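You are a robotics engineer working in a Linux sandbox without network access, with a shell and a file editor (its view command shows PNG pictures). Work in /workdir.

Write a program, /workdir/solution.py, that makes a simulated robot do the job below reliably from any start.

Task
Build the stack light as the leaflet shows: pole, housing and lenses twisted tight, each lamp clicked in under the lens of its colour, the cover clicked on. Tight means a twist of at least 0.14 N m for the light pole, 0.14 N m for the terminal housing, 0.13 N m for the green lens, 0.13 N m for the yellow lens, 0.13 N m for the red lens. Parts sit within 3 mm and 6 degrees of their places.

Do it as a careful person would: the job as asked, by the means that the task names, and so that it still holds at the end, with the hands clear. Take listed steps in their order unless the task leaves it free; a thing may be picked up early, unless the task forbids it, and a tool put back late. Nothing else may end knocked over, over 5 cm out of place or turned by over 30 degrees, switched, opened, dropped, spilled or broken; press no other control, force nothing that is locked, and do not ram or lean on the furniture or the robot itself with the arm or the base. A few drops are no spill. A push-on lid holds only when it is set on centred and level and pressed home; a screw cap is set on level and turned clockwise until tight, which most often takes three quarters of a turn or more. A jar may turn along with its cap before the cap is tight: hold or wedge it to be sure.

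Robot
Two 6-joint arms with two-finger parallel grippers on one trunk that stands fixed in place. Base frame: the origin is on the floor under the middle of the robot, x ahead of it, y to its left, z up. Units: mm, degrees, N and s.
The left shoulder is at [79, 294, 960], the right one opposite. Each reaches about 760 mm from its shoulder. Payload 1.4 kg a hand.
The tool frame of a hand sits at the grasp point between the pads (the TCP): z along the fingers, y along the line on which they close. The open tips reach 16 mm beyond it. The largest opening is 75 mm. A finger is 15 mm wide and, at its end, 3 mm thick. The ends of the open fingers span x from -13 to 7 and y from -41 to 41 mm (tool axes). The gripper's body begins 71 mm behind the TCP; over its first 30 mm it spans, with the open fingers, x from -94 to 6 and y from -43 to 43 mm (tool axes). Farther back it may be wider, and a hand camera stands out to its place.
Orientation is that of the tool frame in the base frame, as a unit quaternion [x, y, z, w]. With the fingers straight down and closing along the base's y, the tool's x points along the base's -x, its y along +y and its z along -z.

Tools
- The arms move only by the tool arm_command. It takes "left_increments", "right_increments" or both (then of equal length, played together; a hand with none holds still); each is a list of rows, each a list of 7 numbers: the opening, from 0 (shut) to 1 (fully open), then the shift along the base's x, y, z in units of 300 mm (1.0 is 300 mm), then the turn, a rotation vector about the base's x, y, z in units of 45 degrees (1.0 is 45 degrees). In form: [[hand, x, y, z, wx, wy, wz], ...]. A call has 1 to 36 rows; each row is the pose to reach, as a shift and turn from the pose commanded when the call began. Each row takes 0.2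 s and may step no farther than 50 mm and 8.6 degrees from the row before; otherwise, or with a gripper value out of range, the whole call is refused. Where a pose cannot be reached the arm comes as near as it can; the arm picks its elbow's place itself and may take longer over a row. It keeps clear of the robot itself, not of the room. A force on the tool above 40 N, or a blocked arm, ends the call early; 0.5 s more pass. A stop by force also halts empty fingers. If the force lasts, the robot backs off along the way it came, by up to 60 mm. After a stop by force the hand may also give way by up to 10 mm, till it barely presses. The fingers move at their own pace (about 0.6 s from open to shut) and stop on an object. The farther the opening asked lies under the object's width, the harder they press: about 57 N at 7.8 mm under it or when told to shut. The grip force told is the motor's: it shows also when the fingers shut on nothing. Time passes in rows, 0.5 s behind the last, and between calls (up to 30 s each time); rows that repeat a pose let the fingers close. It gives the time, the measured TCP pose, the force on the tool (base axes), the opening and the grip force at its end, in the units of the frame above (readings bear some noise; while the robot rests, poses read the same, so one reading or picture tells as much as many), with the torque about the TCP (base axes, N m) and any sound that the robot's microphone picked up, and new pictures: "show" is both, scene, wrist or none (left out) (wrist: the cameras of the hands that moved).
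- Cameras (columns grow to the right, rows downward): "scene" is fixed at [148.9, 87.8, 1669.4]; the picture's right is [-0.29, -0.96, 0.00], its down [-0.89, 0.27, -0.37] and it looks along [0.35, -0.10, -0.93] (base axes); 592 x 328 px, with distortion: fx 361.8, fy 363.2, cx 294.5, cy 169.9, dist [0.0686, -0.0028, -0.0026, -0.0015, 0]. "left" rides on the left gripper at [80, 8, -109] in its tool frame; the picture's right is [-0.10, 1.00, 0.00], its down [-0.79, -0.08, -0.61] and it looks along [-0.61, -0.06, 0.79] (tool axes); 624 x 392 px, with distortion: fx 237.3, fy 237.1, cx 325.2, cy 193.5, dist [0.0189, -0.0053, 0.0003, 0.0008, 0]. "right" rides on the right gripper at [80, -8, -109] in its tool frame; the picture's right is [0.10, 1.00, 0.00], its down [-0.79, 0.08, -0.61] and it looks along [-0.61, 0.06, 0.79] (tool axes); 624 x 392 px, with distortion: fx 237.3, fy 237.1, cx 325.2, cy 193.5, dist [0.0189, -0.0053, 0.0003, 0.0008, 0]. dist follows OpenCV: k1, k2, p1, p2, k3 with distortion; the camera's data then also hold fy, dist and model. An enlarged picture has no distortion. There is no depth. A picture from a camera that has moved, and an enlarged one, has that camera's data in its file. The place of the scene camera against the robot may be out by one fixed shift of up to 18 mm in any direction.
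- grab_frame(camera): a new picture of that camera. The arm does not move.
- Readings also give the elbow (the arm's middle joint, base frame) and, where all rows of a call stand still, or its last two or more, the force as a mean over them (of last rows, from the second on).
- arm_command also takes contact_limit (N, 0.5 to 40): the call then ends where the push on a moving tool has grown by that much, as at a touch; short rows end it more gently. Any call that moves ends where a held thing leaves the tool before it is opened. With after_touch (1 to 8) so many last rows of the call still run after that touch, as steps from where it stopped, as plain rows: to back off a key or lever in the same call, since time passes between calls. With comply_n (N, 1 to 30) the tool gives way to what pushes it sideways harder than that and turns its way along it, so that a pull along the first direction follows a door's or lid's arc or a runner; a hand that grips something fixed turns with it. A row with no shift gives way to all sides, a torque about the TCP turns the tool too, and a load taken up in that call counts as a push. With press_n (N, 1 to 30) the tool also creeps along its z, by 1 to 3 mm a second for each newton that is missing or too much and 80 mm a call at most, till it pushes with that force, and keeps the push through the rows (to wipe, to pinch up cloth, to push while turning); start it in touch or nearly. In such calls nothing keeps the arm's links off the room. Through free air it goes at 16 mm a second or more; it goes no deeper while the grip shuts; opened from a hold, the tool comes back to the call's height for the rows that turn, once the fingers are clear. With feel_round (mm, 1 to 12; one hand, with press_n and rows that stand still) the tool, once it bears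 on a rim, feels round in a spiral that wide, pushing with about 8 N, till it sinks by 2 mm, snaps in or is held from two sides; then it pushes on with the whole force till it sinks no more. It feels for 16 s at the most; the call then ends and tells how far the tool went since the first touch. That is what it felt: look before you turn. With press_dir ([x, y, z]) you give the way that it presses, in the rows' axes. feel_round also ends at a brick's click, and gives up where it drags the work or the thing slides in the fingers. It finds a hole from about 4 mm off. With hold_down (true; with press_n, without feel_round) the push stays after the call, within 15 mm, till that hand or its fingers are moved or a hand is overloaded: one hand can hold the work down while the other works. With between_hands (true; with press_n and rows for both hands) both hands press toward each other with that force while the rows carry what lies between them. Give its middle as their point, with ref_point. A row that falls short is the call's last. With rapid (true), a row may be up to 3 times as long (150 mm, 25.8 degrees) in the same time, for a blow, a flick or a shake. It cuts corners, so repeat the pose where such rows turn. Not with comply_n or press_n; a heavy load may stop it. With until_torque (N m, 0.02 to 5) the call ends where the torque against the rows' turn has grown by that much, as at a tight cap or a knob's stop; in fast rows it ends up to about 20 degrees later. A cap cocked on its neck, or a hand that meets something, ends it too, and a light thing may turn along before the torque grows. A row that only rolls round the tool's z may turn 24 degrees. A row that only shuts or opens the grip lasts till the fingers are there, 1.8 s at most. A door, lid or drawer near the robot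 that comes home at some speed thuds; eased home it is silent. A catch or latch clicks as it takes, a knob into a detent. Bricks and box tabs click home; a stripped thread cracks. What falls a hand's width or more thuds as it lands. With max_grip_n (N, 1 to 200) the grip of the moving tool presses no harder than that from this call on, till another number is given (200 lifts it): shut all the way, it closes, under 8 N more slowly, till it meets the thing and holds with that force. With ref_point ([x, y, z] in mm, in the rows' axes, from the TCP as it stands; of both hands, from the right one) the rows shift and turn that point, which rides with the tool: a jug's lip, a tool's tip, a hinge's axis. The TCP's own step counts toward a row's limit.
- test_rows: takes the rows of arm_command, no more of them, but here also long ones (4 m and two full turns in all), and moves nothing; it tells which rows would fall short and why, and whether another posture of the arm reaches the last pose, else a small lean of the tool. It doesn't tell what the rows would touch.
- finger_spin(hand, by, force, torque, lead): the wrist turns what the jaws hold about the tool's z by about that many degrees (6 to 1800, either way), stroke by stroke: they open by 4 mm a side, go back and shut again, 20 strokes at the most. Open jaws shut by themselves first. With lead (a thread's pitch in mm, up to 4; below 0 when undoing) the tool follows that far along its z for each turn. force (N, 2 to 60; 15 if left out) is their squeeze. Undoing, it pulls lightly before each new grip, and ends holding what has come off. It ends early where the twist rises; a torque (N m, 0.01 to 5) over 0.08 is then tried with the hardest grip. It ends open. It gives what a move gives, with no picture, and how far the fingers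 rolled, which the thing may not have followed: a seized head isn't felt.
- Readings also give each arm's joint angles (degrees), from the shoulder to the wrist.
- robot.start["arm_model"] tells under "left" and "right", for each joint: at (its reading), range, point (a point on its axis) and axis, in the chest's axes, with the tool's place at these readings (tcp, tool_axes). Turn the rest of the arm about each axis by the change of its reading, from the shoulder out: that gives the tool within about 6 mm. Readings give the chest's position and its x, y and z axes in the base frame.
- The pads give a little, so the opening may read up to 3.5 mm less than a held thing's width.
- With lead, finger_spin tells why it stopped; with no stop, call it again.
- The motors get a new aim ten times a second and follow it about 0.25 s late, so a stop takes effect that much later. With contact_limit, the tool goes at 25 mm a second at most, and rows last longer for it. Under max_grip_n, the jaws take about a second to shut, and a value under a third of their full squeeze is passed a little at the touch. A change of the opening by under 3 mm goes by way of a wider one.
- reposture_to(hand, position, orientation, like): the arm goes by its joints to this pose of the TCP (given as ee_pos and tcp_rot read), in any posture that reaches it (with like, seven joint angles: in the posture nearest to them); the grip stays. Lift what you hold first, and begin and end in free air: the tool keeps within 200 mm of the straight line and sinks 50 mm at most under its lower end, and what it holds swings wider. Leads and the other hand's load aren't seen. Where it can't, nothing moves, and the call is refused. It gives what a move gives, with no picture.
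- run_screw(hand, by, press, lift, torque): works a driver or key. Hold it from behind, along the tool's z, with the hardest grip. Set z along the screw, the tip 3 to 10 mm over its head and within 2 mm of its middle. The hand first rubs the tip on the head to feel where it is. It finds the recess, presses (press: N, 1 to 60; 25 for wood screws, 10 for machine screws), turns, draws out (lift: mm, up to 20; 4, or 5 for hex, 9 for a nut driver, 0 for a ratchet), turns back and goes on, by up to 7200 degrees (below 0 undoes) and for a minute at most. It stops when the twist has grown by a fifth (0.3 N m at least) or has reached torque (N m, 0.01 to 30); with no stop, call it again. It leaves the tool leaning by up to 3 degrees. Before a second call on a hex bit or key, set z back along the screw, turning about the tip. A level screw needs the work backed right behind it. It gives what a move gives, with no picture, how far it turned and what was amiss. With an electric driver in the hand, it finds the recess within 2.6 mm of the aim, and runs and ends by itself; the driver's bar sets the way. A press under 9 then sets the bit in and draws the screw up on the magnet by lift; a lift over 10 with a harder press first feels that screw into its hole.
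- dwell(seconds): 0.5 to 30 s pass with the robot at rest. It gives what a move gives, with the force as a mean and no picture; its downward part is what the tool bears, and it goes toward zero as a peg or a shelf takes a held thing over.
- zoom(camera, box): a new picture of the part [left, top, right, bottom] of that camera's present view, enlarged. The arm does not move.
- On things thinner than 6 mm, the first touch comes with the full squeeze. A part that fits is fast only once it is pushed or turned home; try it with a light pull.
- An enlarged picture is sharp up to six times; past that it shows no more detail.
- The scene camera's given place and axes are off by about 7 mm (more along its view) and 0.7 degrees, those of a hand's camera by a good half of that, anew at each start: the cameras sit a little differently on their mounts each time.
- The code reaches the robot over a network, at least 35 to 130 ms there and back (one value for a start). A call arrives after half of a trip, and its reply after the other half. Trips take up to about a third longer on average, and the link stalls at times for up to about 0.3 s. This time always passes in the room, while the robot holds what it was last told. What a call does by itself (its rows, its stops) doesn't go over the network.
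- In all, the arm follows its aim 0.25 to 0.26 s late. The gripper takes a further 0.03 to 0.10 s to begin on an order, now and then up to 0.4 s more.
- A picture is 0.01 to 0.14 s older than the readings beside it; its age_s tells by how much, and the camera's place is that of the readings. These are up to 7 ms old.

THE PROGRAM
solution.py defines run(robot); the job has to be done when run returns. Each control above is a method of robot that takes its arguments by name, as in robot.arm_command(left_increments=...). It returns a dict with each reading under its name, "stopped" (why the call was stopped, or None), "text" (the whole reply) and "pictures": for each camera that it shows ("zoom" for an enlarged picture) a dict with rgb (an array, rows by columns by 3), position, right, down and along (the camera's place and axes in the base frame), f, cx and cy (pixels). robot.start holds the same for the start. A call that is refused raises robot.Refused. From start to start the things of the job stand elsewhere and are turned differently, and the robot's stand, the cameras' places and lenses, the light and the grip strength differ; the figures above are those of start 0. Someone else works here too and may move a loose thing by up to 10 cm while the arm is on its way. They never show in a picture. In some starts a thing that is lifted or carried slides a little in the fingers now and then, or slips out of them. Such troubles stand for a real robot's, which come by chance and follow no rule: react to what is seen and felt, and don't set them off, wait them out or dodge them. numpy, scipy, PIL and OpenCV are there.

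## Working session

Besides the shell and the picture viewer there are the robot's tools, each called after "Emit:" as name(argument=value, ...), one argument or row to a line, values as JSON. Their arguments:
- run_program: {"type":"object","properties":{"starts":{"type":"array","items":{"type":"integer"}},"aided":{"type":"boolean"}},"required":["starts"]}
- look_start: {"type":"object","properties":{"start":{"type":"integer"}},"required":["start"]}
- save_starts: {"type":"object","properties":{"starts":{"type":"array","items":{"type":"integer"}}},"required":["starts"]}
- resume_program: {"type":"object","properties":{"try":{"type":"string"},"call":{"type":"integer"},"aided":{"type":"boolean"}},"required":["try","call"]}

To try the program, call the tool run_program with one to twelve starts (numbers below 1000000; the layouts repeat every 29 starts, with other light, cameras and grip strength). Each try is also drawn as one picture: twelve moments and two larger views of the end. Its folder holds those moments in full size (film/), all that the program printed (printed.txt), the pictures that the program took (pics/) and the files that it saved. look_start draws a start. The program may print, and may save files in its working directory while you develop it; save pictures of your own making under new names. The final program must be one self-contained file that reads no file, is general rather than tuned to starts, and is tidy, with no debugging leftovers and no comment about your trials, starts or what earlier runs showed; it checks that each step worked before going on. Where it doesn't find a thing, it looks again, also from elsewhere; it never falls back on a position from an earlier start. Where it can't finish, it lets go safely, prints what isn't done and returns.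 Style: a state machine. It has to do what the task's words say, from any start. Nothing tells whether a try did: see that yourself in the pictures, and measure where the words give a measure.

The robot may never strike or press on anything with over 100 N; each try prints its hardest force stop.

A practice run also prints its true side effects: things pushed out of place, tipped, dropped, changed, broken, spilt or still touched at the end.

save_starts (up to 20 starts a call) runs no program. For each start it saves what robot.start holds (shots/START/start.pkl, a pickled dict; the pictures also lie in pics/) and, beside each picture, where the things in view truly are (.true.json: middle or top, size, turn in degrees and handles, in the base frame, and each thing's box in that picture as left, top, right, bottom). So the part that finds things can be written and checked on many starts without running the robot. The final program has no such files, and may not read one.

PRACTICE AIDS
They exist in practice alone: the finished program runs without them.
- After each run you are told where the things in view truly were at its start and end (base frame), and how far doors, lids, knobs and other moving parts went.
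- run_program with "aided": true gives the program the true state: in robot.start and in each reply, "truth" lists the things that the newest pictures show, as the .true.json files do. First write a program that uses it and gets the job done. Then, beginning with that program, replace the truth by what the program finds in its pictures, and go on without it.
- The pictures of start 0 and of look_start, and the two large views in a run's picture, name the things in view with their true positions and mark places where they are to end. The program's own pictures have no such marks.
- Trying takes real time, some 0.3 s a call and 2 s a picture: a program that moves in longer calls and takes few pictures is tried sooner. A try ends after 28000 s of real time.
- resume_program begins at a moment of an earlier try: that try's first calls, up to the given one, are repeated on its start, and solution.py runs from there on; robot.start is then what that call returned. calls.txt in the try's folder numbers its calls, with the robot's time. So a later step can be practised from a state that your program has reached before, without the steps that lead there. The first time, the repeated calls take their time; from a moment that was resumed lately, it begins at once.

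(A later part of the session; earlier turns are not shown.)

```bash
cd /workdir; wc -l src/*.py dev/dbg.py; cat b.sh; cat src/a_geom.py src/b_vision.py
```

```text
  158 src/a_geom.py
  294 src/b_vision.py
  284 src/c_arm.py
   98 src/d_fit.py
  296 src/e_rig.py
   56 src/f_space.py
  259 src/g_plan.py
  385 src/h_job.py
   76 dev/dbg.py
 1906 total
#!/bin/bash
# usage: b.sh [exp/file.py | run call [state]] -> development build
cd /workdir; cat src/[a-y]_*.py dev/dbg.py > solution.py
if [ $# -ge 2 ]; then printf 'def main(robot):\n    job,st=restore("%s",%s,"%s");job.run(st)\n' $1 $2 "${3:-*}" >> solution.py; elif [ $# = 1 ]; then cat $1 >> solution.py; fi
python3 -m py_compile solution.py
"""Builds the stack light with two arms.

Units are mm, degrees, N and N m. A pose is a 4 x 4 matrix in the base frame.
"""
import copy
import functools
import itertools
from collections import Counter, namedtuple

import cv2
import numpy as np
from scipy.spatial import ConvexHull
from scipy.spatial.transform import Rotation

# ---------------------------------------------------------------- geometry

UP = np.array([0.0, 0.0, 1.0])
SIDE = {"left": 1, "right": -1}


def rot(vector):
    """The rotation matrix of a rotation vector."""
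    return cv2.Rodrigues(np.radians(np.array(vector, float)))[0]


def rotvec(matrix):
    return np.degrees(Rotation.from_matrix(matrix[:3, :3]).as_rotvec())


def pose(matrix, place):
    out = np.eye(4)
    out[:3, :3], out[:3, 3] = matrix, place
    return out


def inverse(frame):
    return pose(frame[:3, :3].T, -frame[:3, :3].T @ frame[:3, 3])


def apply(frame, points):
    return np.asarray(points) @ frame[:3, :3].T + frame[:3, 3]


def shifted(frame, shift):
    return pose(frame[:3, :3], frame[:3, 3] + shift)


def turned(frame, vector, about):
    """The pose turned by a rotation vector about a point."""
    turn = rot(vector)
    return pose(turn, about - turn @ about) @ frame


def unit(vector):
    return vector / (np.linalg.norm(vector, axis=-1, keepdims=True) + 1e-12)


def turn_between(a, b):
    """The shortest rotation vector that takes direction a to direction b."""
    normal = np.cross(a, b)
    return unit(normal) * np.degrees(np.arctan2(np.linalg.norm(normal), a @ b))


def heading(vector):
    return np.degrees(np.arctan2(vector[1], vector[0]))


def level(angle):
    """The level unit vector with this heading."""
    return np.array([np.cos(np.radians(angle)), np.sin(np.radians(angle)), 0.0])


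def wrap(angle):
    return (angle + 180) % 360 - 180


def attitude(yaw, tilt):
    """Tool axes with level jaws, the fingers leaning from straight down toward the heading yaw."""
    return rot([0, 0, yaw]) @ rot([0, 180 - tilt, 0])


def box(xs, ys, zs):
    return np.array(list(itertools.product(xs, ys, zs)), float)


def lattice(low, high, step=1):
    """A grid of points in a plane, as rows by columns by two."""
    return np.stack(np.meshgrid(np.arange(low[0], high[0], step), np.arange(low[1], high[1], step)), -1)


def apart(a, b):
    """The level distance between points."""
    return np.linalg.norm(np.asarray(a)[..., :2] - np.asarray(b)[..., :2], axis=-1)


# -------------------------------------------------------------- kinematics

REST_ANGLES = np.array([0.0, 0, 90, 0, 90, 0])


class Chain:
    """The six joints of one arm, taken from the robot's own arm model."""

    def __init__(self, start, hand):
        model = start["arm_model"][hand]
        chest = pose(np.array(start["chest axes"]).T, start["chest position"])
        joints = [i for i, (low, high) in enumerate(model["range"]) if high > low]
        self.low, self.high = np.array(model["range"])[joints].T
        points, axes, moved = [], [], chest
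        for i, rest in zip(joints, REST_ANGLES):
            point, axis = np.array(model["point"][i]), unit(np.array(model["axis"][i]))
            points.append(apply(moved, point))
            axes.append(moved[:3, :3] @ axis)
            moved = moved @ turned(np.eye(4), axis * (rest - model["at"][i]), point)
        self.points, self.axes = np.array(points), np.round(axes)
        tool = moved @ pose(np.array(model["tool_axes"]).T, model["tcp"])
        self.tool = pose(np.round(tool[:3, :3]), tool[:3, 3])
        self.base = self.points[0] * [1, 1, 0]
        self.twists = np.zeros((6, 4, 4))
        self.twists[:, :3, :3] = np.cross(np.eye(3), self.axes[:, None])
        self.twists[:, :3, 3] = np.cross(self.points, self.axes)

    def frames(self, q):
        """How each link has moved from its place at the rest angles, in one posture or in each of many."""
        steps = (np.eye(4) + np.sin(angle) * twist + (1 - np.cos(angle)) * (twist @ twist)
                 for angle, twist in zip(np.radians(q - REST_ANGLES).T[..., None, None], self.twists))
        return np.array(list(itertools.accumulate(steps, np.matmul)))

    def forward(self, q):
        return self.frames(q)[-1] @ self.tool

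    def levers(self, q, at=None):
        """How a point (the TCP if none is given) moves with each joint, in mm for each radian."""
        frames = self.frames(q)
        twists = frames @ self.twists @ np.linalg.inv(frames)
        at = (frames[-1] @ self.tool)[:3, 3] if at is None else at
        return np.einsum("jab,...b->...ja", twists[:, :3, :3], at) + twists[:, :3, 3]

    def solve(self, tool):
        """The elbow-up joint angles for a tool pose, whatever their limits; None if out of reach."""
        base, shoulder, elbow, pitch, yaw, roll = self.points
        link = tool @ inverse(self.tool)
        wrist = apply(link, [yaw[0], yaw[1], roll[2]]) - base
        swing = heading(wrist)
        turn = rot([0, 0, -swing]) @ link[:3, :3]
        dip = np.arctan2(-turn[2, 0], turn[0, 0])
        sideways = np.degrees(np.arcsin(np.clip(turn[1, 0], -1, 1)))
        spin = np.degrees(np.arctan2(-turn[1, 2], turn[1, 1]))
        out = np.hypot(*wrist[:2]) - (shoulder - base)[0] - (yaw - pitch)[0] * np.cos(dip)
        high = wrist[2] - (shoulder - base)[2] + (yaw - pitch)[0] * np.sin(dip)
        upper, fore, span = np.linalg.norm(elbow - shoulder), np.linalg.norm(pitch - elbow), np.hypot(out, high)
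        if not abs(upper - fore) < span < upper + fore:
            return None
        bend = np.arccos((span ** 2 - upper ** 2 - fore ** 2) / (2 * upper * fore))
        lean = np.degrees(np.arctan2(out, high) - np.arctan2(fore * np.sin(bend), upper + fore * np.cos(bend)))
        fold = np.degrees(bend + np.arcsin((pitch - elbow)[2] / fore))
        return np.array([swing * self.axes[0, 2], lean, fold, np.degrees(dip) + 90 - lean - fold,
                         90 + sideways * self.axes[4, 2], spin * self.axes[5, 0]])


# ------------------------------------------------------------------ shapes

TABLE_Z = 740.0
TABLE, BLACK, HOLE, STEEL, BEIGE, GREEN, YELLOW, RED, OTHER, HIDDEN = range(10)
COLOURS = np.array([[160, 148, 122], [48, 48, 50], [12, 12, 12], [160, 160, 162], [150, 140, 120],
                    [30, 105, 60], [205, 150, 20], [150, 32, 30], [0, 0, 0], [0, 0, 0]], float)
TINTS = {"green": GREEN, "yellow": YELLOW, "red": RED}


def stud(z, face):
    return [(5.8, z, face), (5.8, z + 7, STEEL), (5, z + 7, STEEL), (5, z + 9, STEEL), (0, z + 9, STEEL)]


def neck(z):
    return [(25, z, BLACK), (21.4, z, BLACK), (21.4, z + 4.4, BLACK), (20.2, z + 6, BLACK),
            (5.6, z + 6, BLACK), (0, z + 6, HOLE)]


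def lamp_profile(tint):
    return [(5.1, 0, BEIGE), (5.1, 9, BEIGE), (8, 9, BEIGE), (8, 12, BEIGE), (8, 27, tint),
            (6.3, 30.8, tint), (4.1, 32.7, tint), (2.2, 33.6, tint), (0, 34, tint)]


class Part:
    """A part of the kit: a solid of revolution, in rows of radius, height and the material up to that corner.

    When home, its underside lies overlap mm below the top of the part under it. The fingertips hold it
    at grip_height. Its holder is None on the table, else the arm that grips it or the part that it sits on.
    """

    def __init__(self, name, profile, weight, grip_height, under=None, overlap=0, torque=None):
        self.name, self.weight, self.grip_height = name, weight, grip_height
        self.under, self.overlap, self.torque = under, overlap, torque
        self.profile = np.array([(0, 0, BLACK)] + profile, float)
        self.radius, self.height = self.profile[:, :2].max(0)
        self.width = 2 * self.profile[self.profile[:, 1] > grip_height, 0].max()
        self.opening = min(self.width + 30, FULL_OPENING)
        self.storey = under.storey + under.height - overlap if under else 0
        self.found, self.holder, self.fast = False, None, False


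def kit():
    """The parts in the order in which the leaflet builds them."""
    foot = Part("light foot", [(45, 0, BLACK), (45, 9, BLACK), (42, 12, BLACK), (17, 12, BLACK), (17, 19, BLACK),
                               (16, 20, BLACK)] + stud(20, BLACK), 6.5, 14.5)
    pole = Part("light pole", [(12.5, 0, STEEL), (12.5, 50, STEEL)] + stud(50, STEEL), 0.8, 22, foot, 9, 0.14)
    parts = [foot, pole, Part("terminal housing", [(25, 0, BLACK)] + neck(34), 0.7, 12, pole, 9, 0.14)]
    for colour, tint in TINTS.items():
        parts += [Part(colour + " lamp", lamp_profile(tint), 0.1, 17, parts[-1], 9),
                  Part(colour + " lens", [(25, 0, tint), (25, 40, tint)] + neck(46), 0.7, 18, parts[-1], 6, 0.13)]
    cover = [(25, 0, BLACK), (25, 14, BLACK), (24.2, 15, BLACK), (0, 15, BLACK)]
    return parts + [Part("top cover", cover, 0.2, 4, parts[-1], 6)]


FULL_OPENING = 75.0

# A finger in tool axes, with y counted outward from its pad: its outline, and two hulls that fill it.
FINGER_OUTLINE = np.array([(-35, 0.7, -18.8), (-6.7, -0.2, 15), (5.3, 0, 16.4), (7.4, 2, 14.1),
                           (8.6, 6.2, -14.7), (9.2, 20.1, -49.4)])
FINGER_WAIST = [(8.6, 6.2, -14.7), (8.6, 0.3, -14.7), (-31.6, 0.6, -14.7), (-31.6, 6.2, -14.7)]
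FINGER_HULLS = [np.array(FINGER_WAIST + [(-6.7, -0.2, 15), (-6.7, 2, 15), (5.3, 0, 16.4), (7.4, 2, 14.1)]),
                np.array(FINGER_WAIST + [(9.3, 22, -53), (10, 24, -72), (10, 1, -72), (-80, 1, -72),
                                         (-80, 24, -72)])]
PALM = box((-94, 11), (-45, 45), (-135, -64))


def nominal_mount(hand):
    """Where a hand's camera is meant to sit in the tool frame."""
    side = SIDE[hand]
    return pose(rot([0, 0, 90 + 5.6 * side]) @ rot([-37.75, 0, 0]), [80.2, 7.85 * side, -109])


def hand_hulls(opening):
    """Convex point sets that make up a gripper, in tool axes."""
    return [PALM] + [(hull + [0, opening / 2, 0]) * [1, side, 1] for hull in FINGER_HULLS for side in (-1, 1)]


# ------------------------------------------------------------------ vision


def tones(rgb):
    """Log brightness and two log colour ratios, which shading hardly changes."""
    log = np.log(np.asarray(rgb, np.float32) + 20)
    return np.stack([log.mean(-1), 1.5 * (log[..., 0] - log[..., 1]),
                     1.5 * (log[..., :2].mean(-1) - log[..., 2])], -1)


TONES = tones(COLOURS)


def sample(image, pixels, method=cv2.INTER_LINEAR):
    pixels = pixels.astype(np.float32)
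    return cv2.remap(image, pixels[..., 0], pixels[..., 1], method, borderMode=cv2.BORDER_REPLICATE)


def grown(mask, radius):
    """A mask widened by so many pixels, or narrowed if that is below 0."""
    disc = cv2.getStructuringElement(cv2.MORPH_ELLIPSE, (2 * abs(radius) + 1,) * 2)
    return (cv2.dilate if radius > 0 else cv2.erode)(mask.astype(np.uint8), disc) > 0


def inset(mask):
    """How many pixels each pixel lies inside a mask."""
    return cv2.distanceTransform(mask.astype(np.uint8), cv2.DIST_L2, cv2.DIST_MASK_PRECISE)


class View:
    """A picture without distortion, with its pinhole model."""

    def __init__(self, rgb, focal, centre):
        self.rgb, self.focal, self.centre = rgb.astype(np.float32), focal, centre
        self.size = np.array(rgb.shape[1::-1])
        self.tones = tones(cv2.GaussianBlur(self.rgb, (0, 0), 0.8))
        self.light = cv2.GaussianBlur((self.rgb / 255) ** 2.2, (0, 0), 0.6)

    @classmethod
    def of(cls, picture, gains):
        rgb, focal, cx, cy = picture["rgb"], picture["f"], picture["cx"], picture["cy"]
        if picture.get("dist") is not None:
            real, ideal = (np.array([[focal, 0, cx], [0, fy, cy], [0, 0, 1]]) for fy in (picture["fy"], focal))
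            grid = cv2.initUndistortRectifyMap(real, np.array(picture["dist"]), None, ideal, rgb.shape[1::-1],
                                               cv2.CV_32FC2)[0]
            rgb = sample(rgb, grid, cv2.INTER_CUBIC)
        return cls(rgb * gains, focal, np.array([cx, cy]) - 0.5)

    def materials(self):
        """What each pixel seems to be made of."""
        bright, red, yellow = np.moveaxis(self.tones - TONES[TABLE], -1, 0)
        tests = {GREEN: red < -0.35, RED: red > 0.65, YELLOW: yellow > 0.45,
                 TABLE: (abs(red) < 0.06) & (abs(yellow) < 0.06) & (abs(bright + 0.22) < 0.45),
                 BLACK: bright < -0.42, STEEL: (yellow < -0.06) & (bright < 0.35)}
        return np.select(list(tests.values()), list(tests), OTHER).astype(np.uint8)

    def halved(self):
        small = cv2.resize(self.rgb, None, fx=0.5, fy=0.5, interpolation=cv2.INTER_AREA)
        return View(small, self.focal / 2, (self.centre - 0.5) / 2)

    def pixels(self, points):
        return points[..., :2] / points[..., 2:] * self.focal + self.centre

    def rays(self, pixels):
        return np.concatenate([(pixels - self.centre) / self.focal, np.ones(pixels.shape[:-1] + (1,))], -1)

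    def contains(self, pixels, margin=5):
        return (pixels > margin).all(-1) & (pixels < self.size - 1 - margin).all(-1)


def hit_solid(profile, base, axis, rays):
    """The depth at which rays from the origin meet a solid of revolution, and the material there."""
    depth, material = np.full(len(rays), np.inf), np.zeros(len(rays), int)
    radius, height = profile[:, :2].max(0)
    middle, length = base + axis * height / 2, (rays * rays).sum(1)
    near = middle @ middle - (rays @ middle) ** 2 / length < radius ** 2 + height ** 2 / 4 + 1
    if near.any():
        z0, dz = -base @ axis, (rays[near] @ axis)[:, None]
        a, b, c = length[near, None] - dz ** 2, -(rays[near] @ base)[:, None] - z0 * dz, base @ base - z0 ** 2
        (r1, h1), (r2, h2) = profile[:-1, :2].T, profile[1:, :2].T
        with np.errstate(all="ignore"):
            slope = (r2 - r1) / (h2 - h1)
            r0 = r1 + slope * (z0 - h1)
            qa, qb, qc = a - (slope * dz) ** 2, b - r0 * slope * dz, c - r0 ** 2
            t = np.where(h1 == h2, (h1 - z0) / dz, (-qb - np.sqrt(qb * qb - qa * qc)) / qa)
            z, r = z0 + t * dz, np.sqrt(a * t * t + 2 * b * t + c)
            met = np.where(h1 == h2, (r - r1) * (r - r2) <= 0, (z >= h1) & (z <= h2)) & (t > 0)
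        t = np.where(met, t, np.inf)
        depth[near], material[near] = t.min(1), profile[1:, 2][t.argmin(1)]
    return depth, material


def hit_hull(planes, rays):
    """The depth at which rays from the origin meet a convex body."""
    slope = rays @ planes[:, :3].T
    with np.errstate(all="ignore"):
        t = -planes[:, 3] / slope
    enter, leave = np.where(slope < 0, t, 0).max(1), np.where(slope > 0, t, np.inf).min(1)
    return np.where(enter < leave, enter, np.inf)


def contours(profile, base, axis, step):
    """Points and tangents of a solid's silhouette and colour borders, as seen from the origin."""
    height = -base @ axis
    toward = -base - height * axis
    distance, e1 = np.linalg.norm(toward), unit(toward)
    e2 = np.cross(axis, e1)
    run = np.diff(profile[:, :2], axis=0)
    offset = -run[:, 1] * profile[:-1, 0] - run[:, 0] * (height - profile[:-1, 1])
    points, tangents = [], []
    for i, (radius, z, material) in enumerate(profile[1:-1], 1):
        angle = np.linspace(-np.pi, np.pi, int(2 * np.pi * radius / step) + 4, endpoint=False)
        below, above = (run[k, 1] * distance * np.cos(angle) + offset[k] > 0 for k in (i - 1, i))
        angle = angle[(below != above) | (below & (material != profile[i + 1, 2]))][:, None]
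        points.append(base + axis * z + radius * (np.cos(angle) * e1 + np.sin(angle) * e2))
        tangents.append(np.cos(angle) * e2 - np.sin(angle) * e1)
        count = int(np.hypot(*run[i]) / step + 0.7)
        if count and abs(offset[i]) < run[i, 1] * distance:
            cosine = -offset[i] / (run[i, 1] * distance)
            along = profile[i, :2] + run[i] * (np.arange(count)[:, None] + 0.5) / count
            for side in (-1, 1):
                out = cosine * e1 + side * np.sqrt(1 - cosine ** 2) * e2
                points.append(base + along[:, 1:] * axis + along[:, :1] * out)
                tangents.append(np.tile(run[i, 0] * out + run[i, 1] * axis, (count, 1)))
    return np.vstack(points), np.vstack(tangents)


class Edges:
    """Points on model edges with their pixels and normals, and the change of tone expected across each."""

    def __init__(self, view, points, tangents):
        keep = (points[:, 2] > 20) & view.contains(view.pixels(points))
        self.view, self.points, self.pixels = view, points[keep], view.pixels(points[keep])
        self.normals = unit(1e3 * (view.pixels(self.points + 1e-3 * tangents[keep]) - self.pixels)[:, ::-1] * [1, -1])
        self.change = np.tile(TONES[TABLE] - TONES[BLACK], (len(self.points), 1))

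    def __len__(self):
        return len(self.points)

    def keep(self, chosen):
        self.points, self.pixels = self.points[chosen], self.pixels[chosen]
        self.normals, self.change = self.normals[chosen], self.change[chosen]

    def slopes(self):
        """How far each edge moves along its normal when its point moves."""
        sink = -(self.normals * self.points[:, :2]).sum(1) / self.points[:, 2]
        return np.c_[self.normals, sink] * self.view.focal / self.points[:, 2:]

    @staticmethod
    def merit(steps, change):
        """How well steps of tone agree with the expected change; between pale things, hue counts most."""
        stress = np.where(abs(change[:, :1]) < 0.25, [0.25, 1, 1], 1)
        steps, change = steps * stress, change * stress
        size = np.linalg.norm(change, axis=1)
        along = (steps * change).sum(2) / size
        return np.tanh(1.8 * along / size) * np.clip(along / (np.linalg.norm(steps, axis=2) + 0.02), 0, 1)

    def support(self, shifts):
        """For each shift of the whole outline, how well it lies on fitting edges."""
        some = slice(0, None, 1 + len(self) // 150)
        pixels, across = self.pixels[some] + shifts[:, None], 1.5 * self.normals[some]
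        steps = sample(self.view.tones, pixels + across) - sample(self.view.tones, pixels - across)
        return self.merit(steps, self.change[some]).mean(1)

    def locate(self, reach):
        """How far along its normal each edge really lies, and how much to trust that (0 if not found)."""
        places = np.arange(-reach - 3, reach + 3.01, 0.5)
        line = self.pixels[:, None] + self.normals[:, None] * places[:, None]
        rows, tone = np.arange(len(self)), sample(self.view.tones, line).swapaxes(0, 1)
        merit = self.merit(tone[9:-3] - tone[3:-9], self.change).T
        best = (merit * np.exp(-0.5 * (places[6:-6] / (reach + 1)) ** 2)).argmax(1)
        light = sample(self.view.light, line, cv2.INTER_CUBIC)[rows[:, None], best[:, None] + np.arange(13)]
        before, after = light[:, 2], light[:, 10]
        rise = ((light[:, 2:] - light[:, :-2]) * (after - before)[:, None]).sum(2)
        peak = rise[:, 1:-1].argmax(1) + 1
        a, b, c = rise[rows, peak - 1], rise[rows, peak], rise[rows, peak + 1]
        glare = 0.2 * (after - before).sum(1) / ((after + before).sum(1) + 1e-3)
        offset = places[best + peak + 1] + 0.25 * (a - c) / np.minimum(a - 2 * b + c, -1e-12) + glare
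        found = (merit[rows, best] > 0.2) & (b >= a) & (b >= c)
        contrast = merit[rows, best] * np.linalg.norm(self.change, axis=1)
        return np.where(found, offset, 0), found * np.clip(contrast / 0.6, 0.2, 1)


class Scene:
    """Solids of revolution (profile, base, axis) before a camera, and convex bodies that may hide them."""

    def __init__(self, solids, bodies):
        self.solids, self.bodies = solids, [ConvexHull(points).equations for points in bodies]

    def cast(self, rays):
        """The depth and material of what each ray meets first."""
        shape, rays = rays.shape[:-1], rays.reshape(-1, 3)
        depth, material = np.full(len(rays), np.inf), np.full(len(rays), TABLE)
        hits = [hit_solid(*solid, rays) for solid in self.solids]
        for hit, kind in hits + [(hit_hull(planes, rays), HIDDEN) for planes in self.bodies]:
            material = np.where(hit < depth, kind, material)
            depth = np.minimum(hit, depth)
        return depth.reshape(shape), material.reshape(shape)

    def mask(self, view):
        """The pixels that show any of it."""
        depth = self.cast(view.rays(lattice((1, 1), view.size, 3)))[0]
        return sample(np.isfinite(depth).astype(np.float32), (lattice((0, 0), view.size) - 1) / 3) > 0

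    def edges(self, view, solid):
        """The edges of a solid that should show clearly in the view."""
        profile, base, axis = solid
        edges = Edges(view, *contours(profile, base, axis, 2.5 * max(base[2], 80) / view.focal))
        if len(edges):
            across = edges.pixels + edges.normals * np.array([-2, -0.15, 0.15, 2])[:, None, None]
            depth, kind = self.cast(view.rays(across))
            edges.change = TONES[kind[2]] - TONES[kind[1]]
            edges.keep((abs(depth[1:3].min(0) - edges.points[:, 2]) < 5) & (kind[0] == kind[1]) & (kind[2] == kind[3])
                       & (kind != HIDDEN).all(0) & (np.linalg.norm(edges.change, axis=1) > 0.15))
        return edges
```

```bash
cd /workdir; cat src/c_arm.py
```

```text
# -------------------------------------------------------------------- arms

STIFFNESS = np.array([1.4, 1.4, 1.4, 0.175, 0.175, 0.175])  # N m for each degree that a joint lags
FRICTION = np.array([0.5, 0.4, 0.38, 0.97, 1.0, 1.0])  # degrees of lag before an unloaded joint follows
BINDING = np.array([0, 0.135, 0.125, 0.28, 0.28, 0])  # what each N m of load adds to that
DROOP = np.array([0, 0.033, 0.025, 0.16, 0.16, 0])  # degrees that a freed joint sinks for each N m of load
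PLAY = np.array([0.15, 0, 0, 0.15, 0.15, 0.1])  # degrees of backlash each way
SHAKE = np.array([0.45, 1.4, -1.05, 1.15, 1.0, 0.9])
SHOULDER, WRIST = np.array([0, 1, 0, 0, 0, 0]), np.array([0, 0, 0, 1, 1, 0])
LINK_MASSES = np.array([1.47, 0.98, 0.47, 0.4, 0.7])
LINK_MIDDLES = [(80, 1092), (203, 1254), (399, 1323), (434, 1284), (465, 1284)]
HOVER = 70  # mm over a grip at which a hand arrives and leaves
SLACK = 0.11  # degrees of joint error that change with every move

# What is learnt of an arm from its pictures: the expected values and their spreads.
ARM_ERRORS = {
    "offset": ([0] * 6, [0.5, 0.6, 0.7, 2.4, 1.8, 2.2]),
    "gain": ([0] * 6, [0.15, 0.3, 0.3, 0.5, 0.3, 0.15]),
    "flex": ([0.08, 0.08, 0.08, 0.6, 0.6, 0.5], [0.02, 0.04, 0.05, 0.3, 0.3, 0.3]),
    "slack": ([0] * 6, [SLACK] * 6),
    "stand": ([0, 0, 0, 0, -1], [15, 5, 5, 0.25, 0.5]),
    "mount": ([0] * 6, [2.7, 2.7, 5.5, 0.35, 0.35, 0.35]),
}


class Setback(Exception):
    """A step did not go as planned."""


class Belief:
    """A Gaussian estimate of named blocks of numbers."""

    def __init__(self):
        self.mean, self.cov, self.slots = np.zeros(0), np.zeros((0, 0)), {}

    def __getitem__(self, name):
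        return self.mean[self.slots[name]]

    def reset(self, name, value, spread):
        """Start a block afresh, with one deviation for each of its numbers."""
        if name not in self.slots:
            self.slots[name] = slice(len(self.mean), len(self.mean) + len(value))
            self.mean, self.cov = np.pad(self.mean, (0, len(value))), np.pad(self.cov, (0, len(value)))
        self.fade(name, 0.0)
        self.mean[self.slots[name]] = value
        self.loosen(name, spread)

    def fade(self, name, share):
        slot = self.slots[name]
        self.mean[slot] *= share
        self.cov[:, slot] *= share
        self.cov.T[:, slot] *= share

    def loosen(self, name, spread):
        """Add doubt: one deviation for each number, or rows of deviations that go together."""
        rows = np.diag(spread) if np.ndim(spread) == 1 else spread
        self.cov[self.slots[name], self.slots[name]] += rows.T @ rows

    def saved(self):
        return self.mean.copy(), self.cov.copy()

    def restore(self, saved):
        self.mean, self.cov = (each.copy() for each in saved)

    def slopes(self, function):
        """The derivative of a function that reads this belief."""
        now, columns = function(), []
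        for i in range(len(self.mean)):
            self.mean[i] += 1e-4
            columns.append((function() - now) / 1e-4)
            self.mean[i] -= 1e-4
        return np.array(columns).T

    def learn(self, misses):
        """Update so that misses(), in units of their noise, become small; a few of them may be false."""
        prior = self.mean.copy()
        for scale in (30, 10, 4, 2):
            slopes, miss = self.slopes(misses), misses()
            link = self.cov @ slopes.T
            gain = link @ np.linalg.inv(slopes @ link + np.diag((1 + (miss / scale) ** 2) ** 2 * scale / 2))
            self.mean = prior + gain @ (slopes @ (self.mean - prior) - miss)
        self.cov -= gain @ link.T


class Arm:
    """One arm: its readings, the estimate of where it truly is, and motion that allows for its soft joints.

    A posture is a set of true joint angles; q is what the motors read.
    """

    def __init__(self, rig, hand):
        self.rig, self.hand, self.chain, self.belief = rig, hand, Chain(rig.robot.start, hand), rig.belief
        for name, (value, spread) in ARM_ERRORS.items():
            self.belief.reset((hand, name), value, spread)
        self.q = self.load = self.force = self.torque = self.opening = None
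        self.play, self.press, self.gains = np.zeros(6), 0.0, np.ones(3)
        self.read(rig.robot.start)
        self.aim, self.grip = self.q.copy(), FULL_OPENING
        self.belief.learn(lambda: (self.tool() - self.chain.forward(self.q))[:3, 3] / 6)

    def read(self, reply):
        """Take in the readings of a reply."""
        def value(name):
            return np.array(reply[f"{self.hand}_{name}"], float)
        q = np.delete(value("joint angles"), 2)
        slopes, miss = np.radians(self.chain.levers(q)), value("ee_pos") - self.chain.forward(q)[:3, 3]
        q += slopes @ np.linalg.solve(slopes.T @ slopes + 4 * np.eye(3), miss)
        if self.q is not None:
            self.play = np.clip(self.play - 0.6 * (q - self.q), -PLAY, PLAY)
            self.unsettle(np.exp(-abs(q - self.q) / 4 - abs(q - self.q).max() / 40))
        self.q, self.load = q, self.loads(q)
        self.force, self.torque, self.opening = value("contact_force"), value("wrist_torque"), float(value("opening"))

    def unsettle(self, share):
        """Keep only this share of what is known of the small errors that change with every move."""
        self.belief.fade((self.hand, "slack"), share)
        self.belief.loosen((self.hand, "slack"), np.full(6, SLACK) * np.sqrt(1 - share ** 2))

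    def strain(self):
        """Allow for the links bending under a contact that has just begun or ended."""
        self.belief.loosen((self.hand, "slack"), np.full(6, 1.5 * SLACK))

    def loads(self, q):
        """The torques on the joints from the arm's weight and from its push."""
        middles = [apply(frame, [x, self.chain.base[1], z]) for frame, (x, z) in zip(self.chain.frames(q)[1:], LINK_MIDDLES)]
        levers = np.tril(self.chain.levers(q, np.array(middles))[..., 2], 1)
        return (self.press * self.chain.levers(q)[:, 2] - 9.81 * LINK_MASSES @ levers) / 1000

    def error(self, q, load):
        """How far the joints truly stand from the readings q."""
        offset, gain, flex, slack = (self.belief[self.hand, name] for name in ("offset", "gain", "flex", "slack"))
        return offset + slack + self.play + gain * np.radians(q - [25, 35, 70, 60, 90, 0]) + flex * load

    def posture(self):
        return self.q + self.error(self.q, self.load)

    def stand(self):
        """How the whole arm is shifted and tipped against its model."""
        x, y, z, roll, pitch = self.belief[self.hand, "stand"]
        return shifted(turned(np.eye(4), [roll, pitch, 0], self.chain.points[0]), [x, y, z])

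    def tool(self, posture=None):
        """Where the tool truly is, now or in a given posture."""
        return self.stand() @ self.chain.forward(self.posture() if posture is None else posture)

    def mount(self):
        change = self.belief[self.hand, "mount"]
        return nominal_mount(self.hand) @ pose(rot(change[3:]), change[:3])

    def camera(self):
        return self.tool() @ self.mount()

    def bearing(self, place):
        return heading(place - self.chain.base)

    def solve(self, tool, margin=0.0):
        """The posture for a tool pose; None if it lies within margin degrees of a limit or a straight elbow."""
        posture = self.chain.solve(inverse(self.stand()) @ tool)
        if posture is None:
            return None
        q = posture - self.error(self.q, self.load)
        return posture if min((q - self.chain.low).min(), (self.chain.high - q).min(), q[2] - 18) > margin else None

    def friction(self):
        return FRICTION + BINDING * abs(self.load)

    def aim_for(self, posture):
        """The motors' aims that hold a posture while the tool pushes down with the present press."""
        guess = posture - self.error(self.q, self.load)
        load, bracing = self.loads(guess), -self.press * self.chain.levers(posture)[:, 2] / 1000 / STIFFNESS
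        if self.press > 0:
            bracing += np.clip(bracing, -self.friction(), self.friction())
        return posture - self.error(guess, load) - DROOP * load + bracing

    def send(self, aims):
        """Give the motors these aims, one a row."""
        rows = []
        for aim in aims:
            aim = np.clip(aim, self.chain.low + 0.3, self.chain.high - 0.3)
            aim[2] = max(aim[2], 16)
            last = rows[-1] if rows else self.aim
            step = inverse(self.chain.forward(last)) @ self.chain.forward(aim)
            count = 1 + int(max(np.linalg.norm(step[:3, 3]) / 46, np.linalg.norm(rotvec(step)) / 8.2))
            rows += list(np.linspace(last, aim, count + 1)[1:])
        for first in range(0, len(rows), 36):
            start, increments = self.chain.forward(self.aim), []
            for goal in self.chain.forward(np.array(rows[first:first + 36])):
                increments.append(np.r_[self.grip / FULL_OPENING, (goal - start)[:3, 3] / 300,
                                        rotvec(goal @ inverse(start)) / 45].tolist())
            reply = self.rig.call("arm_command", **{self.hand + "_increments": increments})
            self.aim = rows[first + len(increments) - 1]
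            if reply["stopped"] or "out of reach" in reply["text"]:
                self.regain()
                raise Setback(reply["stopped"] or "a pose was out of reach")

    def regain(self):
        """Make the motors aim at where the arm stands, after a call that left their aim unknown."""
        self.aim, self.press = self.q.copy(), 0.0
        tool = self.chain.forward(self.q)
        try:
            self.rig.call("reposture_to", hand=self.hand, position=tool[:3, 3].tolist(),
                          orientation=Rotation.from_matrix(tool[:3, :3]).as_quat().tolist())
        except self.rig.robot.Refused:
            pass

    def follow(self, path):
        """Run on from the first posture of a path, one a row, leading each joint by what its friction makes it lag."""
        aims, lead = [], self.aim - self.aim_for(path[0])
        for last, posture in zip(path, path[1:]):
            limit = 0.9 * (FRICTION + BINDING * abs(self.loads(posture)))
            lead = np.clip(lead + 4 * (posture - last), -limit, limit)
            aims.append(self.aim_for(posture) + lead)
        self.send(aims + [aims[-1], self.aim_for(path[-1])])

    def run_through(self, postures, speed):
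        """Follow the way through some postures at speed mm a row, with gentle ends."""
        postures = np.array([self.posture()] + list(postures))
        strides = np.linalg.norm(np.diff(self.chain.forward(postures)[:, :3, 3], axis=0), axis=1)
        swings = abs(np.diff(postures, axis=0)) / [5, 5, 5, 7, 7, 8]
        rows = np.r_[0, np.cumsum(np.maximum(strides / speed, swings.max(1)) + 1e-6)]
        steps = np.arange(3 + int(rows[-1]))
        times = np.r_[0, np.cumsum(np.minimum(np.minimum(steps, steps[::-1]) + 0.5, 2.5))]
        self.follow(np.array([np.interp(times * rows[-1] / times[-1], rows, joint) for joint in postures.T]).T)

    def need(self, tool):
        posture = self.solve(tool, -1.5)
        if posture is None:
            raise Setback("a pose is out of reach")
        return posture

    def move(self, goal, speed=10):
        """Go straight to a nearby pose."""
        start = self.tool()
        turn, shift = rotvec(goal @ inverse(start)), (goal - start)[:3, 3]
        self.run_through([self.need(shifted(turned(start, turn * share, start[:3, 3]), shift * share))
                          for share in np.linspace(0.2, 1, 5)], speed)

    def above(self, tool):
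        """The pose a little above another, leaning away from the base as far as the joints demand."""
        for lean in (0, 8, 16, 24):
            raised = shifted(turned(tool, level(self.bearing(tool[:3, 3]) - 90) * lean, tool[:3, 3]), UP * HOVER)
            if self.solve(raised, 1) is not None:
                break
        return raised

    def withdraw(self):
        self.move(self.above(self.tool()), 12)

    def shake(self, aim, size=0.45, joints=1):
        """Shake the motors' aims and let the shake die away, so that the joints slip free and end at the aim."""
        swings = [(-1) ** k * (np.sign(SHAKE) * self.friction() + SHAKE * beyond)
                  for k, beyond in enumerate(np.arange(size, -0.3, -0.12))]
        self.send([aim + swing * joints for swing in swings for _ in range(2)] + [aim])

    def settle(self, posture, tolerance, joints=1):
        """Bring the tool within tolerance mm of where it is in a nearby posture, as far as a few tries allow."""
        aim = self.aim_for(posture)
        for _ in range(4):
            if np.linalg.norm((self.tool() - self.tool(posture))[:3, 3]) < tolerance:
                break
            self.shake(aim, joints=joints)
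            trace('settle', self.hand[0], self.posture() - posture, (self.tool() - self.tool(posture))[:3, 3], tolerance, self.load[1:4], self.press)
            aim += 0.4 * joints * np.clip(posture - self.posture(), -1, 1)

    def bear(self, press):
        """Change the downward push of the tool; below 0 it carries a weight."""
        posture, self.press = self.posture(), press
        self.send(np.linspace(self.aim, self.aim_for(posture), 4)[1:])
        self.strain()

    def push(self, force):
        """Press down for a moment."""
        posture, self.press = self.posture(), force
        pushing, self.press = self.aim_for(posture), 0.0
        ramp = list(np.linspace(self.aim_for(posture), pushing, 3 + int(force / 3)))
        self.send(ramp + [pushing] + ramp[::-1])
        self.strain()

        self.grip = opening
        self.send([self.aim] * 4)
        self.strain()
```

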